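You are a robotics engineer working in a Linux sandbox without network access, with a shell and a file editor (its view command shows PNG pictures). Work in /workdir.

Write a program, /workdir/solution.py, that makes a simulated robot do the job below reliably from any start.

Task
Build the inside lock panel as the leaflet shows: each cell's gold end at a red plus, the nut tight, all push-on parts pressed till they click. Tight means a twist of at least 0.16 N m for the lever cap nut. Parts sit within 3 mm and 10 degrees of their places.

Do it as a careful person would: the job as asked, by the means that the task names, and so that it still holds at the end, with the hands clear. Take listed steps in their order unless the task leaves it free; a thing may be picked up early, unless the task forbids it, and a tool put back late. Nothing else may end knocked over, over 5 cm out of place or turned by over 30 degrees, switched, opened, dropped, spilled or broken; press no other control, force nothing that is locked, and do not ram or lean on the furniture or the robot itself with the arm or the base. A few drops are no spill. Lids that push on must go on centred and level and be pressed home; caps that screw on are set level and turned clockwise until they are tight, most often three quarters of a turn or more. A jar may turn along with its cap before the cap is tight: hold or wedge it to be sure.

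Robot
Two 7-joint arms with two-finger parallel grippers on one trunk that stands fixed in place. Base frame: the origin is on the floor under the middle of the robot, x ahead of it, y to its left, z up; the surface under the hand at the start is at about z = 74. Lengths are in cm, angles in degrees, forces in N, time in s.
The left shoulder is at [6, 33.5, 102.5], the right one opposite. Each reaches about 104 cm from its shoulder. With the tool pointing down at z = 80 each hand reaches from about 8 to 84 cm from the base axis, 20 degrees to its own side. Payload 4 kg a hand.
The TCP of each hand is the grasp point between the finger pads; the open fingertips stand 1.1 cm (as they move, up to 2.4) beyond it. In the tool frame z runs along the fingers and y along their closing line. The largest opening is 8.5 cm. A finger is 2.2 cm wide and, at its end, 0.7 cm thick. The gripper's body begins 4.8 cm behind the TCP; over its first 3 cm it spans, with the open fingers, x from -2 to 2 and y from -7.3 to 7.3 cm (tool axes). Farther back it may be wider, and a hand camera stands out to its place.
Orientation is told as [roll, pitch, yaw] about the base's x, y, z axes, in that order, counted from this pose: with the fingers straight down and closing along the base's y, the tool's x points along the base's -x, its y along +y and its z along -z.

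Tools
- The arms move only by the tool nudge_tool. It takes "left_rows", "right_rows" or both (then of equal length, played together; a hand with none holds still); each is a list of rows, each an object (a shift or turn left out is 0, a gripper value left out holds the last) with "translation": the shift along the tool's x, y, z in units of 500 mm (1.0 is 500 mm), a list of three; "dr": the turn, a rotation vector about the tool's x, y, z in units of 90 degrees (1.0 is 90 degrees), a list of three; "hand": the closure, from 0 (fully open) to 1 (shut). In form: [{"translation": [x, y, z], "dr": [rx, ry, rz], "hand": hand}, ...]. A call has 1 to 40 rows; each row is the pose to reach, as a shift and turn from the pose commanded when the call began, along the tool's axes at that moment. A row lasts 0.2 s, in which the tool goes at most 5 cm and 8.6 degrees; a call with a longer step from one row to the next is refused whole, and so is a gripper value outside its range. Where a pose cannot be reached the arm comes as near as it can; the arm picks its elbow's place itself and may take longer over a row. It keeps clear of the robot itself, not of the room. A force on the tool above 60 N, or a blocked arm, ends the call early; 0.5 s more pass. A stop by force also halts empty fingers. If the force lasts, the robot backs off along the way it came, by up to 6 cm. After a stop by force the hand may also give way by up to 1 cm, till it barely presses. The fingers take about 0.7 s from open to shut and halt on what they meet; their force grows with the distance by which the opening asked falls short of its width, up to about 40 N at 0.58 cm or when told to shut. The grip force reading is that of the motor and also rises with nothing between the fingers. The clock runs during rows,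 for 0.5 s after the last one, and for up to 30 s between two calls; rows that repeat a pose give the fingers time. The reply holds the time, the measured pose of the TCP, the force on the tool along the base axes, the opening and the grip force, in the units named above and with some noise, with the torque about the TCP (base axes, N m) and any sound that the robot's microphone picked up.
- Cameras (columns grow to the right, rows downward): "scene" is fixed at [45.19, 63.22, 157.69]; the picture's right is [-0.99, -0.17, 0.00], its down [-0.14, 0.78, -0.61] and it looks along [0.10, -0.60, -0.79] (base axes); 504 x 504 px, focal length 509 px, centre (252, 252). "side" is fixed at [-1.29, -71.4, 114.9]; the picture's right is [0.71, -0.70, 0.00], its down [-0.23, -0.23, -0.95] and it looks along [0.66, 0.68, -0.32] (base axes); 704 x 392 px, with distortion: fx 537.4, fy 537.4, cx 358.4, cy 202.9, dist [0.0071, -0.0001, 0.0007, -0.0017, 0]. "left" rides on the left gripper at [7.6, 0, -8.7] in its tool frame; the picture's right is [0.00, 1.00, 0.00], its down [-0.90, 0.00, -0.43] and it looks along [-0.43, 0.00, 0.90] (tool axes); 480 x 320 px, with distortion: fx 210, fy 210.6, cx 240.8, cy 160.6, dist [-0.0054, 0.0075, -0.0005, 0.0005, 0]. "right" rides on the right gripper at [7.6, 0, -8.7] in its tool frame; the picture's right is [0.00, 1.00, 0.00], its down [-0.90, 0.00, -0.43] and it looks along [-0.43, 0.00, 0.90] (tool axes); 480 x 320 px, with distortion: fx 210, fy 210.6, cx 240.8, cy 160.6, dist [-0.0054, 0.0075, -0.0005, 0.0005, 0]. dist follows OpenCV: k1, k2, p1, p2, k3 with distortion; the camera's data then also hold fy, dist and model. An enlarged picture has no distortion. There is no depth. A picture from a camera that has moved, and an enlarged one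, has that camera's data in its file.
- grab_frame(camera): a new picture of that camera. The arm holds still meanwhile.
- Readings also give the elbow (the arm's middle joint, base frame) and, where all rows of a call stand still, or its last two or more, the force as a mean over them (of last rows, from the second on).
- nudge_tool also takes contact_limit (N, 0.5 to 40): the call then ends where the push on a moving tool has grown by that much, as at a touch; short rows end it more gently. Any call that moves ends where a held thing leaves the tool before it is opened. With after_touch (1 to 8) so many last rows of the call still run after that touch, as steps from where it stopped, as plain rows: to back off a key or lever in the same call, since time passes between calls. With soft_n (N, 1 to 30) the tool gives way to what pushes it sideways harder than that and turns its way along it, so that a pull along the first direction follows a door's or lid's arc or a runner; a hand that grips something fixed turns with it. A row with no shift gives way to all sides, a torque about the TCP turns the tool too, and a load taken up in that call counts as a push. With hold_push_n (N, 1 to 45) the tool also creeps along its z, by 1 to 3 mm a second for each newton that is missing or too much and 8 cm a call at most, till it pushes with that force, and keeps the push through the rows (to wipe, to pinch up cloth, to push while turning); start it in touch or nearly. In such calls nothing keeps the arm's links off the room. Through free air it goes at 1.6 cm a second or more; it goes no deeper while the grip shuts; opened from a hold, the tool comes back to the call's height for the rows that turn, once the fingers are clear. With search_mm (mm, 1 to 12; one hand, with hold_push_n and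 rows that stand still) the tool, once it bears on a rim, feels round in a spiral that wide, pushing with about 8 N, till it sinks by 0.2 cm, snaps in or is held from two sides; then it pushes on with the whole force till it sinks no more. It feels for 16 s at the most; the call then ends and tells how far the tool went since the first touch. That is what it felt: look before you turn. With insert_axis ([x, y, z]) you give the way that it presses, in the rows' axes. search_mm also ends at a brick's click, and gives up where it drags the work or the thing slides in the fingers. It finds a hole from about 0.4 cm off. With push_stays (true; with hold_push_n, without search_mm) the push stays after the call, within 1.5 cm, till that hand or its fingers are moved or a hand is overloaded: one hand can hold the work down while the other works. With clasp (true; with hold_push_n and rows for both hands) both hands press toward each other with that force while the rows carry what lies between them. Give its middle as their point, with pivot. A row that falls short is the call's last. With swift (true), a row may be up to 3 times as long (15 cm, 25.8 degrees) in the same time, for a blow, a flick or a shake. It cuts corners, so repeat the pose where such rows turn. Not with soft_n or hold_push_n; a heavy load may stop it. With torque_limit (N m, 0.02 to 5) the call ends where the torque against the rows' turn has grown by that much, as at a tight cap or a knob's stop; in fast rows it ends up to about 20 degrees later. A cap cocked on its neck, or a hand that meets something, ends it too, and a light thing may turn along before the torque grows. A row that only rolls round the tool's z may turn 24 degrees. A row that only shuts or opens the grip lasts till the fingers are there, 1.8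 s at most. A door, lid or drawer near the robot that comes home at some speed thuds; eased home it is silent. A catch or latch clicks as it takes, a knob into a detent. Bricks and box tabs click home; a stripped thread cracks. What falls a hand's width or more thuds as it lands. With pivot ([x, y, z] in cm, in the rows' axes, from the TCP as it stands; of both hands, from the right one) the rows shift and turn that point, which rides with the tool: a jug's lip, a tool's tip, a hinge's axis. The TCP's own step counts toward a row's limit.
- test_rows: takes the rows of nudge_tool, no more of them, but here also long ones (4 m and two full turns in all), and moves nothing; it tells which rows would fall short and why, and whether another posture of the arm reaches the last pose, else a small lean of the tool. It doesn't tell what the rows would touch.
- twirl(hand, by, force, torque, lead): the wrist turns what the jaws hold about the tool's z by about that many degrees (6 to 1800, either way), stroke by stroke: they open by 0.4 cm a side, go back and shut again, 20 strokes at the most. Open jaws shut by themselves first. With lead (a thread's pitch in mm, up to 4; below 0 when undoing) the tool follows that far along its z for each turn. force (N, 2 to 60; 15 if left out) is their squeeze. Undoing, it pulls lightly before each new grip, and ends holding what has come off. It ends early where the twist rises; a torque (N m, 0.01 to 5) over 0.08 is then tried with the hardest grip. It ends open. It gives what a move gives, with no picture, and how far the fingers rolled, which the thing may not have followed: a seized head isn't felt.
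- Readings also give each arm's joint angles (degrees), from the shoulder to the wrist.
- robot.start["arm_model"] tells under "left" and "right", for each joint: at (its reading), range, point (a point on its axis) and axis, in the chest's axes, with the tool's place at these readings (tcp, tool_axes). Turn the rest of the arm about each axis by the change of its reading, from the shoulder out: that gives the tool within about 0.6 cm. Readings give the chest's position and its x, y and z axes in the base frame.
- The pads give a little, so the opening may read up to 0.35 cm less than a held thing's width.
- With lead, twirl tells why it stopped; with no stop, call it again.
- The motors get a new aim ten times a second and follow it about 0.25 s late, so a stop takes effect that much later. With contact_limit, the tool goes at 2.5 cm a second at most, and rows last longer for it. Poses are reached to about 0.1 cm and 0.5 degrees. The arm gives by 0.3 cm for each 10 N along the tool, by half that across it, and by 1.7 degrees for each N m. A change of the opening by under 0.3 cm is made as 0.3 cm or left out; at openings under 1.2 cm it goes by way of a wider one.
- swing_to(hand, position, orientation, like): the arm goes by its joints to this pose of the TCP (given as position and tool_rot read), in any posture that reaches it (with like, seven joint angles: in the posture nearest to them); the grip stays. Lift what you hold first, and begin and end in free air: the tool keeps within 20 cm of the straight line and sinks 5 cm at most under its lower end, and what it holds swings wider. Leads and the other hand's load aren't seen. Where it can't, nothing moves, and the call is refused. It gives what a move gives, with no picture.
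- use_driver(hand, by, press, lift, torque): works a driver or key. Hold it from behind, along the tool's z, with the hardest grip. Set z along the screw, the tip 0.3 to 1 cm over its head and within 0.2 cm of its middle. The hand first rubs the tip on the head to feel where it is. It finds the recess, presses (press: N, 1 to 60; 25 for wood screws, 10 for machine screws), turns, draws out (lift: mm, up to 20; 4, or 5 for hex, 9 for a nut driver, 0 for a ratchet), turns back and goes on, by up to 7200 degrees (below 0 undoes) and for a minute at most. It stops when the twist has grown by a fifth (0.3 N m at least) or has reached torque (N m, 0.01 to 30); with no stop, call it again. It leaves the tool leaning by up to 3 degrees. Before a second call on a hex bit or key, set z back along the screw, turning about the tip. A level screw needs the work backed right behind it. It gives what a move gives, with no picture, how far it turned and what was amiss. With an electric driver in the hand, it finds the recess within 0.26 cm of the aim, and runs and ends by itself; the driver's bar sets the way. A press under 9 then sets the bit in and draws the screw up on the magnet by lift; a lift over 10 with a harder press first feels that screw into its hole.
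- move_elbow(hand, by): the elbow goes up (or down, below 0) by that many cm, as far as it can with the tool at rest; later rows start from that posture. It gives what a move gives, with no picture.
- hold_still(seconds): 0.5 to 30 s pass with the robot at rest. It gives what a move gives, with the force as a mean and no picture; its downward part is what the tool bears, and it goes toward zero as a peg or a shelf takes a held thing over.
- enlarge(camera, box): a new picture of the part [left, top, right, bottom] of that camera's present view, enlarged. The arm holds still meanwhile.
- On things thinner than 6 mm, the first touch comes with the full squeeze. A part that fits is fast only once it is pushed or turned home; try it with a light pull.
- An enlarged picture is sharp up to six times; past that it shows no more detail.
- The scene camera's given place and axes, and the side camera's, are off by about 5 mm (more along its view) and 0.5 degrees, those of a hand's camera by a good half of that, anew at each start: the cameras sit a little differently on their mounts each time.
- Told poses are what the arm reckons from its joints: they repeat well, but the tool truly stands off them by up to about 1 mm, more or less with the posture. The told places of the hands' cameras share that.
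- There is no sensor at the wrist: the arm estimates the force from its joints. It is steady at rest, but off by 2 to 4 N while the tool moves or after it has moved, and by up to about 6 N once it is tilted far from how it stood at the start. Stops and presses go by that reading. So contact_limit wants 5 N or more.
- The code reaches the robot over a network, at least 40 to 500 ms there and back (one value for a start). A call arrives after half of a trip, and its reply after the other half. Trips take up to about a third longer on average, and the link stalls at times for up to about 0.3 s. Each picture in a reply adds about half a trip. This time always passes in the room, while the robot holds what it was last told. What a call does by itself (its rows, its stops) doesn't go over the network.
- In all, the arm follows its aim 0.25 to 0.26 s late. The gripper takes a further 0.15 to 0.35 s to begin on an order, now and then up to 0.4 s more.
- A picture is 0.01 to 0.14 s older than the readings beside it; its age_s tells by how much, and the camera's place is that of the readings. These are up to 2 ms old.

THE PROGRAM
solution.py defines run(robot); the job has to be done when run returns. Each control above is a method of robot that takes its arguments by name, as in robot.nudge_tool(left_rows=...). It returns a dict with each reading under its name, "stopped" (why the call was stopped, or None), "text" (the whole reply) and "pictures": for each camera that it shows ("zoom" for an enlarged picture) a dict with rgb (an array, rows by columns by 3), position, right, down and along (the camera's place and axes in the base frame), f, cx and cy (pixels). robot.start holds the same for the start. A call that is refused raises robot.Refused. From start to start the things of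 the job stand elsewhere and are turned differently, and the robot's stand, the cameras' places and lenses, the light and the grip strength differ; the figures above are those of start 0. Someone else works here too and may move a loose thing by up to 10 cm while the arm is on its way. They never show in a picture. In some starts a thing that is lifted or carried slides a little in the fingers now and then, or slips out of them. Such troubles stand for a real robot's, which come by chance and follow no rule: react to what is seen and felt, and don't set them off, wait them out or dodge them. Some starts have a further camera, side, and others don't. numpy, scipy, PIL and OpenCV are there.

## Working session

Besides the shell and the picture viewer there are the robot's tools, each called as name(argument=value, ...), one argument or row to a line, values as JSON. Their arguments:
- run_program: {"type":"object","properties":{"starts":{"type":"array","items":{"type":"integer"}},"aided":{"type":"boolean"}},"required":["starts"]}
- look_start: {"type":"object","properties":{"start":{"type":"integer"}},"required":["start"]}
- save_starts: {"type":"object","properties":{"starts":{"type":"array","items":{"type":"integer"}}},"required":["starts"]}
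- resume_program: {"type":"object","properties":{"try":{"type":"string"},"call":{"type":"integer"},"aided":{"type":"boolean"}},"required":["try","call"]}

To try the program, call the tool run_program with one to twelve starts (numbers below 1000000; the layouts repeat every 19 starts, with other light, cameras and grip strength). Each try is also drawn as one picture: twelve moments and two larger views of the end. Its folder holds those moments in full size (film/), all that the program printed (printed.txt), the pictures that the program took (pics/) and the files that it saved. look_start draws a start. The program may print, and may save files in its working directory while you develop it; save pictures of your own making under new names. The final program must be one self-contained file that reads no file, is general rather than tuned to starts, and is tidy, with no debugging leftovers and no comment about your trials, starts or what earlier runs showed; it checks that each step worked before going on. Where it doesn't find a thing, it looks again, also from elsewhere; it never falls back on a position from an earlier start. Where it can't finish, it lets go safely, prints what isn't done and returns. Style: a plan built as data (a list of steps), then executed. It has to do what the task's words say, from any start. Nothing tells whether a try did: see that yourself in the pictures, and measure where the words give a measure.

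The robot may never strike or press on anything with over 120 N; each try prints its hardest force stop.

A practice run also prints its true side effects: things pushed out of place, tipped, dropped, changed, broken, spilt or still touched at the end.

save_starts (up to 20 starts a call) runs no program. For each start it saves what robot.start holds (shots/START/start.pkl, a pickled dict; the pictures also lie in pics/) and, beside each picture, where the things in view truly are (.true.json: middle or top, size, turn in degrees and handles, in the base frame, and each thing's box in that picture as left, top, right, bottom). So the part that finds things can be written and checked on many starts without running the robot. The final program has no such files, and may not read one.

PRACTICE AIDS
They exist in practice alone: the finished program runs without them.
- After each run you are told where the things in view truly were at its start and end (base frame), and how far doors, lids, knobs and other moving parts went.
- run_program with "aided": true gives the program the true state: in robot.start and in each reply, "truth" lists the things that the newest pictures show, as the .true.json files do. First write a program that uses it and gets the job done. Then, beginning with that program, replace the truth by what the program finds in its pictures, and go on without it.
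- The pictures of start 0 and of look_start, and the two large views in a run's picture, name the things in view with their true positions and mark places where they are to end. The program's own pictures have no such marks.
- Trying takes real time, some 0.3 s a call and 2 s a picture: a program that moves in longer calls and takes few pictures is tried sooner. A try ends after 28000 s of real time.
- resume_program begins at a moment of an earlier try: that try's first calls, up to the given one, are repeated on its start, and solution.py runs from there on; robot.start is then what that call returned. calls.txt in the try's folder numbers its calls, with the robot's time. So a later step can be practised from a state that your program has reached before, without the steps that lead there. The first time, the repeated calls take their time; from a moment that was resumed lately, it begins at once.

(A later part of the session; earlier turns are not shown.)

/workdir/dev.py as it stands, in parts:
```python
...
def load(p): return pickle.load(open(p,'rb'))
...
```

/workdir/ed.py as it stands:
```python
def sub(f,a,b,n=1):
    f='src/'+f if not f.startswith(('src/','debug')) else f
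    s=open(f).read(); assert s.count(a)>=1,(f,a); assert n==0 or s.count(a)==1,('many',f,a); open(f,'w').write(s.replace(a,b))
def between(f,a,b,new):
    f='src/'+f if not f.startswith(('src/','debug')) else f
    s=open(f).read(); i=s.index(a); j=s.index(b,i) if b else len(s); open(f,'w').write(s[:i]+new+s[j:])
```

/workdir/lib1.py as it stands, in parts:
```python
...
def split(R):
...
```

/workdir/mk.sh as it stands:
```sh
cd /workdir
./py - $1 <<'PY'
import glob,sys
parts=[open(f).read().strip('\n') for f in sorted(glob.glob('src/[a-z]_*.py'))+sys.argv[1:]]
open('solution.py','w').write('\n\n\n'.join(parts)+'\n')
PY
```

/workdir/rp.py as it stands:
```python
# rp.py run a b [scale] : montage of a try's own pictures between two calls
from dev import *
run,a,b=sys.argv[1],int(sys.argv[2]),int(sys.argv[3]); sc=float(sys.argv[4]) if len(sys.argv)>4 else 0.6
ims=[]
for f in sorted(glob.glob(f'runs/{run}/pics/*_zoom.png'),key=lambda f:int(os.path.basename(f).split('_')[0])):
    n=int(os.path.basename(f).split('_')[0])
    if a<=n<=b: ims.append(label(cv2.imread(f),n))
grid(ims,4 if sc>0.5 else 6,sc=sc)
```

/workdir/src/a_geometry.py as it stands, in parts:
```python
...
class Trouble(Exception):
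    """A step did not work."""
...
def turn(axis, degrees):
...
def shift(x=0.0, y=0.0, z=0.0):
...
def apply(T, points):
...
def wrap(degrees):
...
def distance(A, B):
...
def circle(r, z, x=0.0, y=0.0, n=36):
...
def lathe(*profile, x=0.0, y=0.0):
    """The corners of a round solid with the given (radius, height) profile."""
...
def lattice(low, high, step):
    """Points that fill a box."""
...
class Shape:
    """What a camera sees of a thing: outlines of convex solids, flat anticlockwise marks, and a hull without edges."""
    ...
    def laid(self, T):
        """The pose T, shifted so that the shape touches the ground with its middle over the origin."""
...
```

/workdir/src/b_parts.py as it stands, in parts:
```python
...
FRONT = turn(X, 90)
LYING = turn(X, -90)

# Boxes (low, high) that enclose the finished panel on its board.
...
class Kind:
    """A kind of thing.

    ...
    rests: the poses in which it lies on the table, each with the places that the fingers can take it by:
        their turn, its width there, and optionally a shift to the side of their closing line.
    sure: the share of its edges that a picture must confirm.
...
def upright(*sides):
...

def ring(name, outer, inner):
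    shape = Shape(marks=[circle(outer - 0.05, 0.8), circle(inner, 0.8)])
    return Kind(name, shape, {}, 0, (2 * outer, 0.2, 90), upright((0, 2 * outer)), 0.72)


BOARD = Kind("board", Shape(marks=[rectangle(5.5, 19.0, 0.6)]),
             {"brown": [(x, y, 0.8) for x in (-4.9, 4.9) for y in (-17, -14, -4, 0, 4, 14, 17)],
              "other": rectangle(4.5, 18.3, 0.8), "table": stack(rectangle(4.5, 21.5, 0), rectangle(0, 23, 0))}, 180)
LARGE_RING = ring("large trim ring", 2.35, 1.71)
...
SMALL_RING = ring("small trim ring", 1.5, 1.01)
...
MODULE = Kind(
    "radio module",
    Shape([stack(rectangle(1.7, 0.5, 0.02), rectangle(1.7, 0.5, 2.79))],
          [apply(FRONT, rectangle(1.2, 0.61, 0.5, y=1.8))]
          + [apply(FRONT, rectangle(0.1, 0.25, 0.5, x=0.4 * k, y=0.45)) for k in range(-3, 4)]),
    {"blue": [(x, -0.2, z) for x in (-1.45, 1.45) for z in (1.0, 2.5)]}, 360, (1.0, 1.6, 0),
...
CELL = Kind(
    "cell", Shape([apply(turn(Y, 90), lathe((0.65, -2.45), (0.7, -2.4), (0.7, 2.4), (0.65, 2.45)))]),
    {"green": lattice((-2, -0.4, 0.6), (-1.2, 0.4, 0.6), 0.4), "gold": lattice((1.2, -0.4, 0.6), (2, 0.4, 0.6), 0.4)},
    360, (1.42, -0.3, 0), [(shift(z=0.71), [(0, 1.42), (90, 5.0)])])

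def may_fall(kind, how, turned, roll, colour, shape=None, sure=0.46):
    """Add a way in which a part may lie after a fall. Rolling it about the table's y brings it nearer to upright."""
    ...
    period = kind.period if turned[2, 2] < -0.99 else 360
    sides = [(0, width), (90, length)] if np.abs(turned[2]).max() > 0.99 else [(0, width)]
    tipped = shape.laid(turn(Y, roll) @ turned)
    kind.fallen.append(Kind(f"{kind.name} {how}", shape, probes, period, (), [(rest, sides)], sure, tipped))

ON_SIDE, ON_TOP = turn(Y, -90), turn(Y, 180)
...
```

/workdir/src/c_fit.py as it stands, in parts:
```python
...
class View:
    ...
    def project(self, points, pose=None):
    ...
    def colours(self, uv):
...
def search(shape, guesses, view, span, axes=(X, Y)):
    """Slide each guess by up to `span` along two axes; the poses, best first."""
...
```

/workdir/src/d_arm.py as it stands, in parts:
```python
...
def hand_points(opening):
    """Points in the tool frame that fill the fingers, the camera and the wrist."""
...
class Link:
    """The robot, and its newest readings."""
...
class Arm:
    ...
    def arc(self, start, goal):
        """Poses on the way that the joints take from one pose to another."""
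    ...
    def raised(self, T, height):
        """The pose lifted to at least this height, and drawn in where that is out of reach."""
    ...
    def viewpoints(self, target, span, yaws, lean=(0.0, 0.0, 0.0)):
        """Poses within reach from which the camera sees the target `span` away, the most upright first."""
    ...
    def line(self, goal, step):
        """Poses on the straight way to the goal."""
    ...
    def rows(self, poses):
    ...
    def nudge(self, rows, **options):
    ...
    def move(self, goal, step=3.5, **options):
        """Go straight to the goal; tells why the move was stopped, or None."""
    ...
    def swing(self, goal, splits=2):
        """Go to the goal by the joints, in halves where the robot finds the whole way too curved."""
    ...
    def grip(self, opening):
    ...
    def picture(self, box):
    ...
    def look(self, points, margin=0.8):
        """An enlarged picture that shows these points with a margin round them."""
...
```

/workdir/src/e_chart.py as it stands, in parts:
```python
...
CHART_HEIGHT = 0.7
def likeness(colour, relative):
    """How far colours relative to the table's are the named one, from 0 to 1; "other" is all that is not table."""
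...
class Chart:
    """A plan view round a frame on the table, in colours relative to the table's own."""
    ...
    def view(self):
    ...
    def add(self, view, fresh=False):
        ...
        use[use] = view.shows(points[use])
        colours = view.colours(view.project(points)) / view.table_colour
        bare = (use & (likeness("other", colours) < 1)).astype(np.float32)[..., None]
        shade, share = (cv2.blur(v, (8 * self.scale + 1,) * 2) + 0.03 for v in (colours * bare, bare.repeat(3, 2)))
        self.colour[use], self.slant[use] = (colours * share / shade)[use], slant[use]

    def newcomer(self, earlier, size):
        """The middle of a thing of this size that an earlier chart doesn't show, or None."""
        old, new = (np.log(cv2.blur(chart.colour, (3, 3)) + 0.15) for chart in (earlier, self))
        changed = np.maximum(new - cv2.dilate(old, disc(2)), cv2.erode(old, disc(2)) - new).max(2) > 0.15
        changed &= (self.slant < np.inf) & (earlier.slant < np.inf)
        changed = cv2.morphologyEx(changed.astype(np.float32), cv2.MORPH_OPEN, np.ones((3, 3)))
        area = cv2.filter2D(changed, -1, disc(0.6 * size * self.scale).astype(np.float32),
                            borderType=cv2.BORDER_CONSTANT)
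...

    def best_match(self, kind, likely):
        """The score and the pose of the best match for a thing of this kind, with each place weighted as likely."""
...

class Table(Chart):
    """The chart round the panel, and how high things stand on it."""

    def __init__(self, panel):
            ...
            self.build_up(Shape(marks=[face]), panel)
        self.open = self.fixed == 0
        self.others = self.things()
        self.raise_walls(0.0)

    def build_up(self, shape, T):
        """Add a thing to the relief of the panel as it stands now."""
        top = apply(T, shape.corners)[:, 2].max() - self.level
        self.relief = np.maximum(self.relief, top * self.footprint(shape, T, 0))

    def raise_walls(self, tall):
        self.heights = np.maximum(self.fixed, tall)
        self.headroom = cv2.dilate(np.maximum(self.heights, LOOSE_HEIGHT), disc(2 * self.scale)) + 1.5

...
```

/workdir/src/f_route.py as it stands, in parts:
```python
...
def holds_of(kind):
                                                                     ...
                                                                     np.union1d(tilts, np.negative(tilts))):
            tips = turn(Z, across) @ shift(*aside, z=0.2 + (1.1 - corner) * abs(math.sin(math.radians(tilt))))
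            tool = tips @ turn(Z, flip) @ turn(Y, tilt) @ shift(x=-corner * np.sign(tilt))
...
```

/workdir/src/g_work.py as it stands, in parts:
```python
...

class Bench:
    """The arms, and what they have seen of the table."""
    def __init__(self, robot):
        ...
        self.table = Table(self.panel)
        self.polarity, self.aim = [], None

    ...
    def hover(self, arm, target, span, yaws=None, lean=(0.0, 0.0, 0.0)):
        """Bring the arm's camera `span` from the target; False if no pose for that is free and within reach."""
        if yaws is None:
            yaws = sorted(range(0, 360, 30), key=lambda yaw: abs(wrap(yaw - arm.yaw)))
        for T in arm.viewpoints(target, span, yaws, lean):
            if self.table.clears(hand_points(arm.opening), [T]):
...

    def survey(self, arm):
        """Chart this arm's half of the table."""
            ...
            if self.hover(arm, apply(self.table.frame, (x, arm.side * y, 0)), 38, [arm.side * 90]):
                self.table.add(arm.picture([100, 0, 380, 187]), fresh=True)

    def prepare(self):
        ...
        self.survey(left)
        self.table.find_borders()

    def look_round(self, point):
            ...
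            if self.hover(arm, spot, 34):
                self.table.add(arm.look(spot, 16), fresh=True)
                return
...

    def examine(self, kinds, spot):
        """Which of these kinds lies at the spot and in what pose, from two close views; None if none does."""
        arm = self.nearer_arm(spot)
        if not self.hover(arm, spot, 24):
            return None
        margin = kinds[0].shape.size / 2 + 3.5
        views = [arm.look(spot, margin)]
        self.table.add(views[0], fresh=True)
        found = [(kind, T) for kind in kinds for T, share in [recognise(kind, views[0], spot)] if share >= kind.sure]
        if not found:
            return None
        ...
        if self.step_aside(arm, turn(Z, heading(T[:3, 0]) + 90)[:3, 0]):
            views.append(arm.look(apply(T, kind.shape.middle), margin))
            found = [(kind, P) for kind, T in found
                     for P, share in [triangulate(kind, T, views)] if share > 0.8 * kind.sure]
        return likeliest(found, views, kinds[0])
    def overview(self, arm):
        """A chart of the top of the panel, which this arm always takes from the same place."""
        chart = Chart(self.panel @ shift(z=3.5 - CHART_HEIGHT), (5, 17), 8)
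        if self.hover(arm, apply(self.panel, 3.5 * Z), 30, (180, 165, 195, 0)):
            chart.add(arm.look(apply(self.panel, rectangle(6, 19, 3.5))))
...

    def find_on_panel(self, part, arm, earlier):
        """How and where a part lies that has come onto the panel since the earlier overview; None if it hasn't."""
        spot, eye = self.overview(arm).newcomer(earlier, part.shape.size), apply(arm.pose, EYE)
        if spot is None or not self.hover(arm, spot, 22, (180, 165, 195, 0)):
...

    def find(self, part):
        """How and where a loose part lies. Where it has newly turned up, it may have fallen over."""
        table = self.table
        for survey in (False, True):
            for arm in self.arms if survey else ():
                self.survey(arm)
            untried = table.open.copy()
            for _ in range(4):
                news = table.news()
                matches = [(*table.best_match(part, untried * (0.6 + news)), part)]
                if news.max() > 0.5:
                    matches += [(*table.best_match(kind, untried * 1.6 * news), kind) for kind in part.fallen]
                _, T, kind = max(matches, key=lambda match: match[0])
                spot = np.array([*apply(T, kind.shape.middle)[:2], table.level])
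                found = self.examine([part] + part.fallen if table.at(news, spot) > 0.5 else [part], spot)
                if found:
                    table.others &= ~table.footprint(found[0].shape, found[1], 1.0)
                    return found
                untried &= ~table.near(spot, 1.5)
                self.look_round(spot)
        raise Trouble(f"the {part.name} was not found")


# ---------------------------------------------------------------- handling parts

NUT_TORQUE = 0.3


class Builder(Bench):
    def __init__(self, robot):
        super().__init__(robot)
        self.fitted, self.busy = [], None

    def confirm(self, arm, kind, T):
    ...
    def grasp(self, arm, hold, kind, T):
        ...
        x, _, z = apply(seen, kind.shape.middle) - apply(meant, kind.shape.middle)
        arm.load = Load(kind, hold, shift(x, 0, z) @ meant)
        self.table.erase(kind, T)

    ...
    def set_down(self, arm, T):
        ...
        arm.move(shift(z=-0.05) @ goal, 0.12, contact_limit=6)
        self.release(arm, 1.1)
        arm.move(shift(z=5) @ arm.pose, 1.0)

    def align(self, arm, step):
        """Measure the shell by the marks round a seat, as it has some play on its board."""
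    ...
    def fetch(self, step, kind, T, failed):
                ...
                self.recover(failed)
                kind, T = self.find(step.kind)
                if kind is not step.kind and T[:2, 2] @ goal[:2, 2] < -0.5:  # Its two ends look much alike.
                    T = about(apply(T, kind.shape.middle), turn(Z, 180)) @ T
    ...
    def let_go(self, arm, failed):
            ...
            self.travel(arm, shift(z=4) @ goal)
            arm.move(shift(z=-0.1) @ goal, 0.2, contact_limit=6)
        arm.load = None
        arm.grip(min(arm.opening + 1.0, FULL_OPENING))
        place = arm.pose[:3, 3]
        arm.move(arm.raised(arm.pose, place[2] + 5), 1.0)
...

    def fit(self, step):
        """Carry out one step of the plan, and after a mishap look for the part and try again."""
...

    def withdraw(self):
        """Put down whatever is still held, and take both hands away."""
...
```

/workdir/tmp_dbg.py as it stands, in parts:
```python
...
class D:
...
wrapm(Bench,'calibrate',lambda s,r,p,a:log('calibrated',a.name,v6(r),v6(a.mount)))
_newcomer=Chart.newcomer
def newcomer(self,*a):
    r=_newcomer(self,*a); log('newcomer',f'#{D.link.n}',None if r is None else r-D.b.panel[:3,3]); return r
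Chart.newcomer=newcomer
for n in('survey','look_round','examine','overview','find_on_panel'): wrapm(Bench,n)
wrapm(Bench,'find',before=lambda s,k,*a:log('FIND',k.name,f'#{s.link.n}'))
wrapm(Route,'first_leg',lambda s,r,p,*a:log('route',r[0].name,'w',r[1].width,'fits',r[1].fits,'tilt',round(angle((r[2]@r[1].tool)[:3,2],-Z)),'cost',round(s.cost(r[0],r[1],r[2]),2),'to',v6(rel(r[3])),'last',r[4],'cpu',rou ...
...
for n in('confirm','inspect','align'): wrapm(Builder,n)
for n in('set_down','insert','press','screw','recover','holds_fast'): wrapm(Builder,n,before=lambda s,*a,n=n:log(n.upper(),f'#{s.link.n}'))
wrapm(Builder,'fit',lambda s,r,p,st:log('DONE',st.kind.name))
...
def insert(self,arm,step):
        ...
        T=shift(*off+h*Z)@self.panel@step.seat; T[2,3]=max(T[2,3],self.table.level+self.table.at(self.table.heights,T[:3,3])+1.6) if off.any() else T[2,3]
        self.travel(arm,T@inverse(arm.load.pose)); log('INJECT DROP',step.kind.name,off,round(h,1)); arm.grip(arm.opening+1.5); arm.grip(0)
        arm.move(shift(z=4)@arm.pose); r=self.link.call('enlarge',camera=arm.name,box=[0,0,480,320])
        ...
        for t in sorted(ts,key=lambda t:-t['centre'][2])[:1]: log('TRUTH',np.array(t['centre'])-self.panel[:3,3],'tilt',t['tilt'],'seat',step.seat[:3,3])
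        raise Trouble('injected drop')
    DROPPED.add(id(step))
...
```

```bash
cd /workdir && grep -h -E "does not go onto" runs/0[23]*/printed.txt | sort | uniq -c; grep -l -E "does not go onto" runs/0[23]*/printed.txt; cat > /tmp/e1.py <<'EOF'
import sys; sys.path.insert(0,'/workdir')
from ed import *
# ---- charts
sub('e_chart.py','''        colours = view.colours(view.project(points)) / view.table_colour
        bare = (use & (likeness("other", colours) < 1)).astype(np.float32)[..., None]
        shade, share = (cv2.blur(v, (8 * self.scale + 1,) * 2) + 0.03 for v in (colours * bare, bare.repeat(3, 2)))
        self.colour[use], self.slant[use] = (colours * share / shade)[use], slant[use]
''','''        colours = view.colours(view.project(points)) / view.table_colour
        self.colour[use], self.slant[use] = self.unshaded(colours, use)[use], slant[use]

    def unshaded(self, colours, use):
        """The colours, with the slow changes of the bare table's colour taken out."""
        bare = (use & (likeness("other", colours) < 1)).astype(np.float32)[..., None]
        shade, share = (cv2.blur(v, (8 * self.scale + 1,) * 2) + 0.03 for v in (colours * bare, bare.repeat(3, 2)))
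        return colours * share / shade
''')
s=open('src/e_chart.py').read()
i=s.index('    def newcomer('); j=s.index('    def best_match(')
newcomer=s[i:j]; s=s[:i]+s[j:]
newcomer=newcomer.replace('''        changed &= (self.slant < np.inf) & (earlier.slant < np.inf)
''','''        changed &= (self.slant < np.inf) & (earlier.slant < np.inf)
        changed &= (likeness("other", self.colour) > 0.5) | (np.abs(self.x) < 3.5)
''').replace('an earlier chart','an earlier overview')
s=s.replace('class Table(Chart):','''class Overview(Chart):
    """The chart of the top of the panel."""

    def __init__(self, panel):
        super().__init__(panel @ shift(z=3.5 - CHART_HEIGHT), (6, 19), 8)

    def unshaded(self, colours, use):
        return colours

'''+newcomer+'''
class Table(Chart):''')
open('src/e_chart.py','w').write(s)
sub('e_chart.py','''        self.open = self.fixed == 0
        self.others = self.things()
        self.raise_walls(0.0)
''','''        self.open = self.fixed == 0
        self.heights, self.blockers = self.fixed, []
        self.raise_walls(0.0)
        self.take_stock()

    def take_stock(self):
        """Begin a search: all that shows is known to lie there, and no place has been looked at in vain."""
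        self.others, self.hope = self.things(), self.open.astype(np.float32)
''')
sub('e_chart.py','''    def raise_walls(self, tall):
        self.heights = np.maximum(self.fixed, tall)
''','''    def enter(self, shape, T):
        """Add a fitted part, which may stand out over the table and hide some of it."""
        self.build_up(shape, T)
        self.raise_walls(self.relief)
        self.blockers.append((T, *np.add(shape.box, [[-0.3], [0.3]])))

    def raise_walls(self, tall):
        self.heights = np.maximum(self.heights, tall)
''')
# ---- bench
sub('g_work.py','''                self.table.add(arm.picture([100, 0, 380, 187]), fresh=True)''','''                self.draw_in(arm.picture([100, 0, 380, 187]))''')
sub('g_work.py','''                self.table.add(arm.look(spot, 16), fresh=True)''','''                self.draw_in(arm.look(spot, 16))''')
sub('g_work.py','''    def survey(self, arm):''','''    def draw_in(self, view):
        view.blockers += self.table.blockers
        self.table.add(view, fresh=True)

    def survey(self, arm):''')
between('g_work.py','    def examine(self','''        found = [(kind, T) for kind in kinds''','''    def examine(self, kinds, spot):
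        """Which of these kinds lies at the spot and in what pose, from two close views; None if none does."""
        arm = self.nearer_arm(spot)
        looked_before = self.table.at(self.table.hope, spot) < 1
        if not self.hover(arm, spot, 24, yaws_from(arm.yaw + 100 * looked_before)):
            return None
        margin = kinds[0].shape.size / 2 + 3.5
        views = [arm.look(spot, margin)]
        self.draw_in(views[0])
''')
sub('g_work.py','''            views.append(arm.look(apply(T, kind.shape.middle), margin))
''','''            views.append(arm.look(apply(T, kind.shape.middle), margin))
            views[1].blockers += self.table.blockers
''')
sub('g_work.py','''        if yaws is None:
            yaws = sorted(range(0, 360, 30), key=lambda yaw: abs(wrap(yaw - arm.yaw)))
        for T in arm.viewpoints(target, span, yaws, lean):''','''        for T in arm.viewpoints(target, span, yaws or yaws_from(arm.yaw), lean):''')
sub('g_work.py','''class Bench:''','''def yaws_from(first):
    return sorted(range(0, 360, 30), key=lambda yaw: abs(wrap(yaw - first)))


class Bench:''')
sub('g_work.py','''        chart = Chart(self.panel @ shift(z=3.5 - CHART_HEIGHT), (5, 17), 8)
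''','''        chart = Overview(self.panel)
''')
between('g_work.py','    def find(self, part):','\n\n# ---------------------------------------------------------------- handling','''    def scan(self, part):
        """How and where a part lies, by close looks at the likeliest few places of the table; None if at none of them.

        Where a thing has newly turned up, it may have fallen over.
        """
        table = self.table
        for _ in range(4):
            news = table.news()
            matches = [(*table.best_match(part, table.hope * (0.6 + news)), part)]
            if news.max() > 0.5:
                matches += [(*table.best_match(kind, table.hope * 1.6 * news), kind) for kind in part.fallen]
            _, T, kind = max(matches, key=lambda match: match[0])
            spot = np.array([*apply(T, kind.shape.middle)[:2], table.level])
            found = self.examine([part] + part.fallen if table.at(news, spot) > 0.5 else [part], spot)
            if found:
                table.others &= ~table.footprint(found[0].shape, found[1], 1.0)
                return found
            table.hope[table.near(spot, 1.8)] *= 0.2
            self.look_round(spot)
        return None

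    def find_on_table(self, part):
        found = self.scan(part)
        if not found:
            for arm in self.arms:
                self.survey(arm)
        return found or self.scan(part)
''')
# ---- builder
sub('g_work.py','''        self.fitted, self.busy = [], None
''','''        self.fitted, self.busy, self.off_table = [], None, False
''')
sub('g_work.py','''        arm.load = Load(kind, hold, shift(x, 0, z) @ meant)
''','''        arm.load, self.off_table = Load(kind, hold, shift(x, 0, z) @ meant), True
''')
sub('g_work.py','''        self.release(arm, 1.1)
        arm.move(shift(z=5) @ arm.pose, 1.0)
''','''        self.release(arm, 1.1)
        self.off_table = False
        arm.move(shift(z=5) @ arm.pose, 1.0)
''')
sub('g_work.py','''            arm.move(shift(z=-0.1) @ goal, 0.2, contact_limit=6)
        arm.load = None
''','''            arm.move(shift(z=-0.1) @ goal, 0.2, contact_limit=6)
            self.off_table = arm.opening < 0.3
        arm.load = None
''')
sub('g_work.py','''                kind, T = self.find(step.kind)
''','''                spot = np.array([*apply(goal, kind.shape.middle)[:2], self.table.level])
                kind, T = self.examine([step.kind] + step.kind.fallen, spot) or self.find(step.kind)
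''')
between('g_work.py','    def fit(self, step):','    def withdraw','''    def find(self, part):
        """How and where a part lies. One that has left the hand unseen may be on the panel.

        The table comes first, so that the work is left alone where possible, but there one cell could pass for another.
        """
        places = [self.find_on_table] + [self.find_on_panel] * self.off_table
        for find_there in reversed(places) if part is CELL else places:
            found = find_there(part)
            if found:
                self.off_table = self.table.on_panel(*found)
                return found
        raise Trouble(f"the {part.name} was not found")

    def fit(self, step):
        """Carry out one step of the plan, and after a mishap look for the part and try again."""
        failed, self.off_table = [], False
        self.table.take_stock()
        self.note_panel(self.aim[0])
        for _ in range(9):
            try:
                self.recover(failed)
                self.attempt(step, *self.find(step.kind), failed)
                self.fitted.append(step)
                self.table.enter(step.kind.shape, self.shell @ step.seat)
                self.busy = None
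                return
            except Trouble as trouble:
                print(f"Trouble: {trouble}.")
                failed.append(self.aim)
        raise Trouble(f"the {step.kind.name} could not be fitted")

''')
sub('g_work.py','''    def find_on_panel(self, part, arm, earlier):
        """How and where a part lies that has come onto the panel since the earlier overview; None if it hasn't."""
''','''    def note_panel(self, arm):
        self.noted = arm, self.overview(arm)

    def find_on_panel(self, part):
        """How and where a part lies that has come onto the panel since that was last noted; None if it hasn't."""
        arm, earlier = self.noted
''')
sub('g_work.py','self.polarity, self.aim = [], None','self.polarity, self.aim, self.noted = [], None, None')
sub('g_work.py','''        self.table.find_borders()
''','''        self.table.find_borders()
''')
# ---- ring on its edge
sub('b_parts.py','''def may_fall(kind, how, turned, roll, colour, shape=None, sure=0.46):''','''def may_fall(kind, how, turned, roll, colour, shape=None, sure=0.46, rise=0.0):''')
sub('b_parts.py','''    sides = [(0, width), (90, length)] if np.abs(turned[2]).max() > 0.99 else [(0, width)]
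''','''    sides = [(0, width, 0, 0, rise), (90, length)] if np.abs(turned[2]).max() > 0.99 else [(0, width)]
''')
sub('b_parts.py','''their turn, its width there, and optionally a shift to the side of their closing line.''','''their turn, its width there, and optionally a shift to the side of their closing line, along it and up.''')
sub('f_route.py','''shift(*aside, z=0.2 + (1.1 - corner)''','''shift(*aside) @ shift(z=0.2 + (1.1 - corner)''')
EOF
./py /tmp/e1.py; sed -n 60,160p src/b_parts.py | tail -45; sed -n 28,48p src/f_route.py
```

```text
      2 Trouble: the lever cap nut does not go onto its seat.
      1 Trouble: the turn piece does not go onto its seat.
      1 the cell bay cover does not go onto its seat
      1 the lever cap nut does not go onto its seat
runs/025_start12/printed.txt
runs/025_start16/printed.txt
runs/029_start0/printed.txt
runs/037_start114/printed.txt
runs/037_start122/printed.txt
    "cell bay cover",
    Shape([stack(rectangle(2.89, 6.39, 0), rectangle(2.89, 6.39, 1.19))],
          [rectangle(1.31, 0.09, 1.3, y=side * y) for side in (1, -1) for y in (4.71, 5.11, 5.51)]),
    {"dark": stack(rectangle(2.2, 5.6, 1.3), rectangle(2.2, 2.0, 1.3))}, 180, (5.8, 0.45, 90),
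    upright((90, 5.8), (90, 5.8, 4.0)))
MODULE = Kind(
    "radio module",
    Shape([stack(rectangle(1.7, 0.5, 0.02), rectangle(1.7, 0.5, 2.79))],
          [apply(FRONT, rectangle(1.2, 0.61, 0.5, y=1.8))]
          + [apply(FRONT, rectangle(0.1, 0.25, 0.5, x=0.4 * k, y=0.45)) for k in range(-3, 4)]),
    {"blue": [(x, -0.2, z) for x in (-1.45, 1.45) for z in (1.0, 2.5)]}, 360, (1.0, 1.6, 0),
    [(shift(z=0.5) @ LYING @ shift(z=-1.4), [(90, 3.4), (0, 2.8)]), (np.eye(4), [(0, 1.0), (90, 3.4)])])
CELL = Kind(
    "cell", Shape([apply(turn(Y, 90), lathe((0.65, -2.45), (0.7, -2.4), (0.7, 2.4), (0.65, 2.45)))]),
    {"green": lattice((-2, -0.4, 0.6), (-1.2, 0.4, 0.6), 0.4), "gold": lattice((1.2, -0.4, 0.6), (2, 0.4, 0.6), 0.4)},
    360, (1.42, -0.3, 0), [(shift(z=0.71), [(0, 1.42), (90, 5.0)])])


def may_fall(kind, how, turned, roll, colour, shape=None, sure=0.46, rise=0.0):
    """Add a way in which a part may lie after a fall. Rolling it about the table's y brings it nearer to upright."""
    shape = shape or kind.shape
    rest = shape.laid(turned)
    length, width, height = np.ptp(apply(rest, shape.corners), axis=0)
    probes = {colour: apply(inverse(rest), circle(0.45, 0.88 * height, n=8))} if colour else {}
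    period = kind.period if turned[2, 2] < -0.99 else 360
    sides = [(0, width, 0, 0, rise), (90, length)] if np.abs(turned[2]).max() > 0.99 else [(0, width)]
    tipped = shape.laid(turn(Y, roll) @ turned)
    kind.fallen.append(Kind(f"{kind.name} {how}", shape, probes, period, (), [(rest, sides)], sure, tipped))


ON_SIDE, ON_TOP = turn(Y, -90), turn(Y, 180)
NUT_HULL = [lathe((0.92, 0), (1.31, 0.3), (1.31, 1.4))]
NUT_SIDE = Shape(marks=[band(1.32, 0.3, 1.4), band(0.92, 0, 0.01)], hull=NUT_HULL)
NUT_UNDERSIDE = Shape(marks=[circle(r, z)[::-1] for r, z in ((0.33, 0), (0.92, 0), (1.27, 0.33))], hull=NUT_HULL)
may_fall(LENS, "on its side", ON_SIDE, 75, "orange")
may_fall(LENS, "upside down", ON_TOP, 75, "orange")
may_fall(BUTTON, "on its side", ON_SIDE, 75, "other")
may_fall(BUTTON, "upside down", ON_TOP, 75, "other", sure=0.35)
may_fall(NUT, "on its side", ON_SIDE, 75, None, NUT_SIDE, 0.68)
may_fall(NUT, "upside down", ON_TOP, 90, None, NUT_UNDERSIDE, 0.62)
may_fall(TURN_PIECE, "on its side", turn(Y, -122) @ turn(Z, 90), 90, "other")
may_fall(TURN_PIECE, "on its end", ON_SIDE, 75, "other")
may_fall(TURN_PIECE, "upside down", ON_TOP, 75, "other")
may_fall(MODULE, "on a long edge", turn(Z, 90), 90, "blue", Shape(MODULE.shape.solids))
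may_fall(MODULE, "on a short edge", turn(X, 90) @ turn(Z, 90), 90, "blue", Shape(MODULE.shape.solids))


def holds_of(kind):
    holds = []
    if kind.grip:
        width, tips, across = kind.grip
        holds = [Hold(shift(z=tips) @ turn(Z, across + flip), width, True) for flip in (0, 180)]
    # Tilted fingers reach farther, and can roll a part over. They take a low part with their lower corner.
    tilts, corner = (0, 15, 25, 35), 0.7
    if len(kind.rests) > 1 or kind.tipped is not None:
        tilts, corner = (0, 15, 35, 55), 0.0 if kind.shape.size > 3 else 0.4
    for rest, sides in kind.rests:
        for (across, width, *aside), flip, tilt in itertools.product(sides, (0, 180),
                                                                     np.union1d(tilts, np.negative(tilts))):
            tips = turn(Z, across) @ shift(*aside) @ shift(z=0.2 + (1.1 - corner) * abs(math.sin(math.radians(tilt))))
            tool = tips @ turn(Z, flip) @ turn(Y, tilt) @ shift(x=-corner * np.sign(tilt))
            holds.append(Hold(inverse(rest) @ tool, width, False))
    return holds


class Route:
```

```bash
cd /workdir && cat > /tmp/e2.py <<'EOF'
import sys; sys.path.insert(0,'/workdir')
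from ed import *
sub('g_work.py','self.off_table = arm.opening < 0.3','self.off_table = False')
sub('b_parts.py','''def may_fall(kind, how, turned, roll, colour, shape=None, sure=0.46, rise=0.0):
    """Add a way in which a part may lie after a fall. Rolling it about the table's y brings it nearer to upright."""
    shape = shape or kind.shape
    rest = shape.laid(turned)
    length, width, height = np.ptp(apply(rest, shape.corners), axis=0)
''','''def may_fall(kind, how, turned, roll, colour, shape=None, sure=0.46):
    """Add a way in which a part may lie after a fall. Rolling it about the table's y brings it nearer to upright."""
    shape = shape or kind.shape
    rest = shape.laid(turned)
    length, width, height = np.ptp(apply(rest, shape.corners), axis=0)
    rise = max(0.0, height / 2 - 1.5)
''')
sub('b_parts.py','''def ring(name, outer, inner):
    shape = Shape(marks=[circle(outer - 0.05, 0.8), circle(inner, 0.8)])
    return Kind(name, shape, {}, 0, (2 * outer, 0.2, 90), upright((0, 2 * outer)), 0.72)
''','''def ring(name, outer, inner):
    shape = Shape(marks=[circle(outer - 0.05, 0.8), circle(inner, 0.8)])
    kind = Kind(name, shape, {}, 0, (2 * outer, 0.2, 90), upright((0, 2 * outer)), 0.72)
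    wheel = Shape([lathe((outer, 0), (outer, 0.8))], [circle(inner, 0.8), circle(inner, 0)[::-1]])
    may_fall(kind, "on its edge", ON_SIDE, 75, None, wheel, 0.62)
    return kind
''')
s=open('src/b_parts.py').read()
i=s.index('def may_fall('); j=s.index('ON_SIDE, ON_TOP = ')
f=s[i:j]; s=s[:i].rstrip('\n')+'\n\n'+s[j:].replace('ON_SIDE, ON_TOP = turn(Y, -90), turn(Y, 180)\n','')
s=s.replace('def ring(',f+'def ring(').replace('LYING = turn(X, -90)\n','LYING, ON_SIDE, ON_TOP = turn(X, -90), turn(Y, -90), turn(Y, 180)\n')
open('src/b_parts.py','w').write(s)
EOF
./py /tmp/e2.py; ./py -c "
from dev import *
for k in (LARGE_RING,SMALL_RING,MODULE): print([(f.name,f.rests[0][1]) for f in k.fallen])"
for r in 029_start0 025_start12 025_start16; do echo == $r; grep -B22 "insert TROUBLE the lever cap nut does not" runs/$r/log.txt | cut -c1-230 | sed -E 's/ +/ /g' | tail -14; done
```

```text
[('large trim ring on its edge', [(0, np.float64(4.7), 0, 0, np.float64(0.8500000000000001)), (90, np.float64(0.8000000000000012))])]
[('small trim ring on its edge', [(0, np.float64(3.0), 0, 0, 0.0), (90, np.float64(0.8000000000000007))])]
[('radio module on a long edge', [(0, np.float64(3.4000000000000004), 0, 0, 0.0), (90, np.float64(1.0000000000000007))]), ('radio module on a short edge', [(0, np.float64(2.770000000000001), 0, 0, np.float64(0.20000000000000062)), (90, np.float64(1.0000000000000007))])]
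== 029_start0
 2811.7 #1534 nudge l {'contact_limit': 6} tip [0.14 0.97 8.13] F [1.9, -0.6, 1.6] w 2.53 ['stopped in row 10 (left hand)']
 2828.9 #1535 nudge l {'hold_push_n': 10, 'search_mm': 3} tip [0.25 1.28 7.99] F [1.5, -4.5, 9.7] w 2.53 ['the left tool went since the first touch: [0.01, 0.27, -0.16]']
 2828.9 HOLDS_FAST #1535
 2829.9 #1536 nudge l {} tip [0.25 1.28 7.99] F [2.6, -5.0, 7.1] w 2.53 
 2831.0 #1537 nudge l {} tip [0.25 1.28 7.99] F [3.0, -5.4, 5.7] w 2.53 
 2832.0 #1538 nudge l {} tip [0.22 1.28 7.99] F [3.7, -5.9, 3.2] w 2.53 
 2833.0 #1539 nudge l {} tip [0.22 1.28 7.99] F [3.0, -6.0, 2.4] w 2.53 
 2834.1 #1540 nudge l {} tip [0.13 1.29 7.99] F [3.2, -6.4, 0.3] w 2.53 
 2835.1 #1541 nudge l {} tip [0.08 1.29 8.01] F [1.9, -6.1, -0.5] w 2.53 
 2836.1 #1542 nudge l {} tip [-0.05 1.3 8.03] F [1.7, -5.1, -3.5] w 2.53 
 2837.1 #1543 nudge l {} tip [0.13 1.59 8.43] F [1.9, -2.0, -0.4] w 2.53 
 2838.1 #1544 nudge l {} tip [0.11 1.59 8.55] F [1.4, -0.2, -0.1] w 2.53 
 2839.1 #1545 nudge l {} tip [0.13 1.6 8.8 ] F [3.1, 0.1, -1.2] w 2.53 
 2840.8 insert TROUBLE the lever cap nut does not go onto its seat
== 025_start12
 1380.8 #750 nudge l {} tip [-0.12 1.03 8.05] F [0.1, -0.1, -1.6] w 2.51 
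 1382.7 #751 nudge l {'hold_push_n': 3} tip [-0.1 1. 7.67] F [-0.4, 1.0, 2.6] w 2.51 
 1385.7 #752 nudge l {} tip [0.08 0.93 7.67] F [-1.1, -0.9, 4.1] w 2.51 
 1387.6 inspect #754 [-0.24 -0. 0.02 0.08 -0.38 -0. ] free [-0.39 0.2 -1.9 ] ag 0.86 y -0.08
 1387.6 align #755 [ 0.05 -0.06 0.12] n 100 ag 0.18
 1391.0 #756 nudge l {'contact_limit': 8} tip [-0.04 0.67 9.11] F [-0.2, -0.8, -8.1] w 2.51 
 1396.5 #760 nudge l {'contact_limit': 6} tip [-0. 0.73 8.64] F [-0.5, -1.8, -5.3] w 2.51 ['stopped in row 7 (left hand)']
 1402.7 #761 nudge l {'hold_push_n': 10, 'search_mm': 3} tip [-0.12 0.31 8.61] F [-0.5, -1.1, -1.4] w 2.51 ['the left tool went since the first touch: [-0.13, -0.42, 0.0]']
 1404.4 inspect #763 [ 0.04 0.06 0.02 0.04 -0.22 -0. ] free [-0.07 0.15 -1.67] ag 0.87 y -0.02
 1404.4 align #764 [ 0.05 -0.04 0.12] n 102 ag 0.13
 1407.0 #765 nudge l {'contact_limit': 8} tip [-0.05 0.84 9.04] F [-1.1, -0.9, -8.7] w 2.51 
 1412.5 #769 nudge l {'contact_limit': 6} tip [0.08 0.78 8.63] F [0.0, -1.8, -5.4] w 2.51 ['stopped in row 7 (left hand)']
 1418.5 #770 nudge l {'hold_push_n': 10, 'search_mm': 3} tip [-0.1 -0. 8.61] F [-0.1, -3.3, -2.5] w 2.51 ['the left tool went since the first touch: [-0.19, -0.78, 0.0]']
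 1420.2 insert TROUBLE the lever cap nut does not go onto its seat
== 025_start16
```

```bash
cd /workdir && ls runs/037_start114/pics | grep zoom.png | sed 's/_zoom.png//' | sort -n | tail -34 | tr '\n' ' '; ./py rp.py 037_start114 815 990 0.5
```

```text
787 792 795 799 800 830 832 834 837 842 845 848 849 858 861 863 866 869 872 875 876 891 892 911 912 938 942 945 947 951 956 959 962 963 
```

View /workdir/view/m.png

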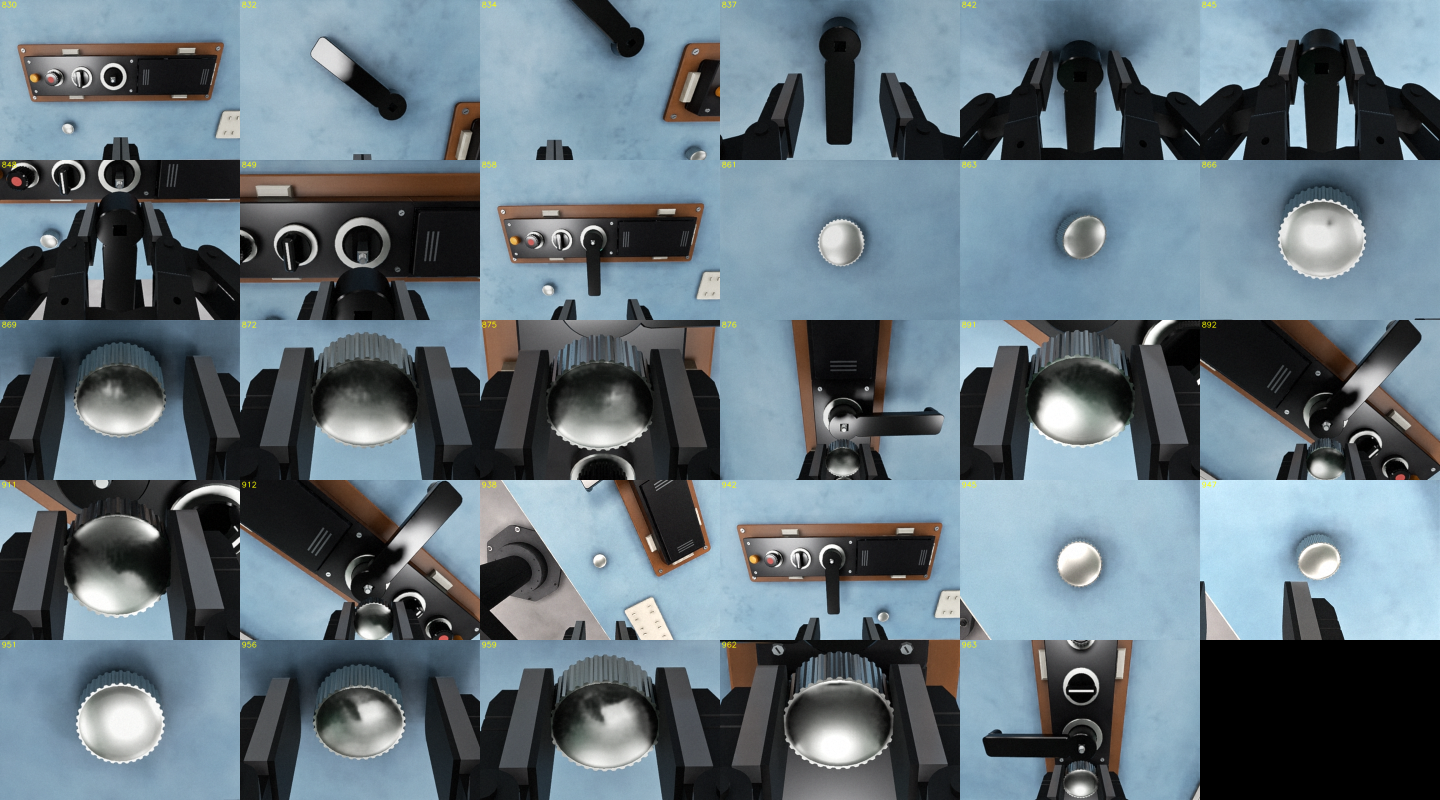

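```bash
cd /workdir && cat > exp3.py <<'EOF'

# fault injection: let each part go at a random point of its carry
import zlib
_cross=Bench.cross; LEFT={}
def cross(self,arm,goal):
    step=getattr(D,'step',None)
    if arm.load and step and LEFT.get(id(step),0)>0 and D.tag in('insert','set_down') and distance(arm.pose,goal)>5:
        rng=np.random.default_rng(zlib.crc32(repr((self.link.n,np.round(self.panel[:3,3],3).tolist())).encode()))
        if D.tag=='insert' or rng.random()<0.5:
            LEFT[id(step)]-=1
            points=np.vstack([hand_points(arm.opening),apply(arm.load.pose,lattice(*arm.load.kind.shape.box,2))])
            for height in self.table.level+np.arange(6,40,2):
                start,end=arm.raised(arm.pose,height),arm.raised(goal,height)
                if self.table.clears(points,arm.arc(start,end)): break
            way=list(arm.arc(start,end)); i=int(rng.integers(0,21)); arm.move(start,2.5)
            if i: arm.swing(way[i])
            d=(way[i+3]-way[i])[:3,3]; d=d/max(np.linalg.norm(d),1e-6)*min(np.linalg.norm(d),rng.uniform(1,7))
            P=arm.pose; rows=arm.rows([shift(*d*k/4)@P for k in(1,2,3,4,4)]); w=arm.opening
            for r in rows: r['hand']=float(np.clip(1-(w+0.7)/8.5,0,1))
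            log('INJECT DROP',step.kind.name,(P@arm.load.pose)[:3,3]-self.panel[:3,3]); arm.nudge(rows); arm.grip(0); D.want=step.kind.name; D.before={k for k in D.truth}
            raise Trouble('injected drop')
    return _cross(self,arm,goal)
Bench.cross=cross
_call2=Link.call
def call2(self,control,**a):
    r=_call2(self,control,**a)
    if getattr(D,'want',None) and control=='enlarge':
        ts=[t for t in r.get('truth',[]) if t['name'].endswith(D.want) and (D.want!='cell' or (t['name'],*np.round(t['centre'])) not in D.before)]
        if ts: t=ts[0]; D.want=None; log('TRUTH',np.array(t['centre'])-D.b.panel[:3,3],'tilt',t['tilt'])
    return r
Link.call=call2
_fit=Builder.fit; _find=Builder.find
class Skip(Exception): pass
def find(self,part):
    try: return _find(self,part)
    except Trouble:
        D.miss=getattr(D,'miss',0)+1
        if D.miss>=2: raise Skip()
        raise
Builder.find=find
def fit(self,step):
    D.miss=0; D.step=step; LEFT[id(step)]=(len(LEFT)%2 if step.kind is CELL else DROPS)
    try: _fit(self,step)
    except (Skip,Trouble): D.depth=0; D.step=None; log('GAVE UP',step.kind.name,f'#{self.link.n}'); self.recover([])
Builder.fit=fit
_print=print
def print(*a,**k):
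    if 'file' in k: _print(*a,**k)
    else: log('PRINT',*a)
_make_plan=make_plan
def make_plan(p): return [s for i,s in enumerate(_make_plan(p)) if i in SUBSET]
EOF
sed -i "s/^wrapm(Bench,'find',/wrapm(Builder,'find',/; s/_newcomer=Chart.newcomer/_newcomer=Overview.newcomer/; s/^Chart.newcomer=newcomer/Overview.newcomer=newcomer/" debug.py
cat > inj.py <<'EOF'
import re,sys,glob
n=bad=0
for f in sorted(glob.glob(f'runs/{sys.argv[1]}_*/log.txt')):
    print('==',f[5:-8]); cur=None
    def flush(end):
        global cur,n,bad
        if cur:
            n+=1; bad+=end=='GAVE'
            if 'all' in sys.argv or end=='GAVE' or any(c[0]=='!' for c in cur) or cur.count('x')>2: print(' ',*cur,end)
        cur=None
    for l in open(f):
        l=re.sub(r' +',' ',l.strip()).replace('[ ','[').replace(' ]',']'); t,_,r=l.partition(' ')
        if r.startswith('INJECT'): flush('again'); cur=[' '.join(r[12:].split(' [')[0].split()[::2]),t]
        elif cur is None:
            if r.startswith(('GAVE','Traceback','PRINT')): print('   ',l[:150])
        elif r.startswith('Traceback'): print('   ',l)
        elif r.startswith('TRUTH'): m=re.match(r'TRUTH \[(.*?)\] tilt (\S+)',r); cur.append('('+' '.join(f'{float(x):.1f}' for x in m[1].split())+f') t{float(m[2]):.0f}')
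        elif r.startswith('newcomer'): cur.append('N-' if 'None' in r else 'N+')
        elif r.startswith('recognise') and not re.search(r' (on|upside) ',r): cur.append('x')
        elif r.startswith('PRINT') and 'injected' not in r: cur.append('!'+re.sub(r'.*(was not found|not where|get round|close on|shifted|slipped|stopped|go home|onto its|no hand|tight|no room|no way).*',r'\1',r).split()[-1])
        elif r.startswith('picked'): cur.append('p')
        elif r.startswith(('DONE','GAVE')): cur=re.sub(r'(x ){3,}',lambda m:f'x x x{len(m[0])//2} ',' '.join(cur)+' ').replace('x x x','x x x ').split(); flush(r[:4])
print(n,'drops',bad,'given up')
EOF
(cat debug.py exp3.py; echo "SUBSET=range(14); DROPS=2") > tmp_dbg.py; sh mk.sh tmp_dbg.py; ./py -c "import solution"
```

```text
(no output)
```

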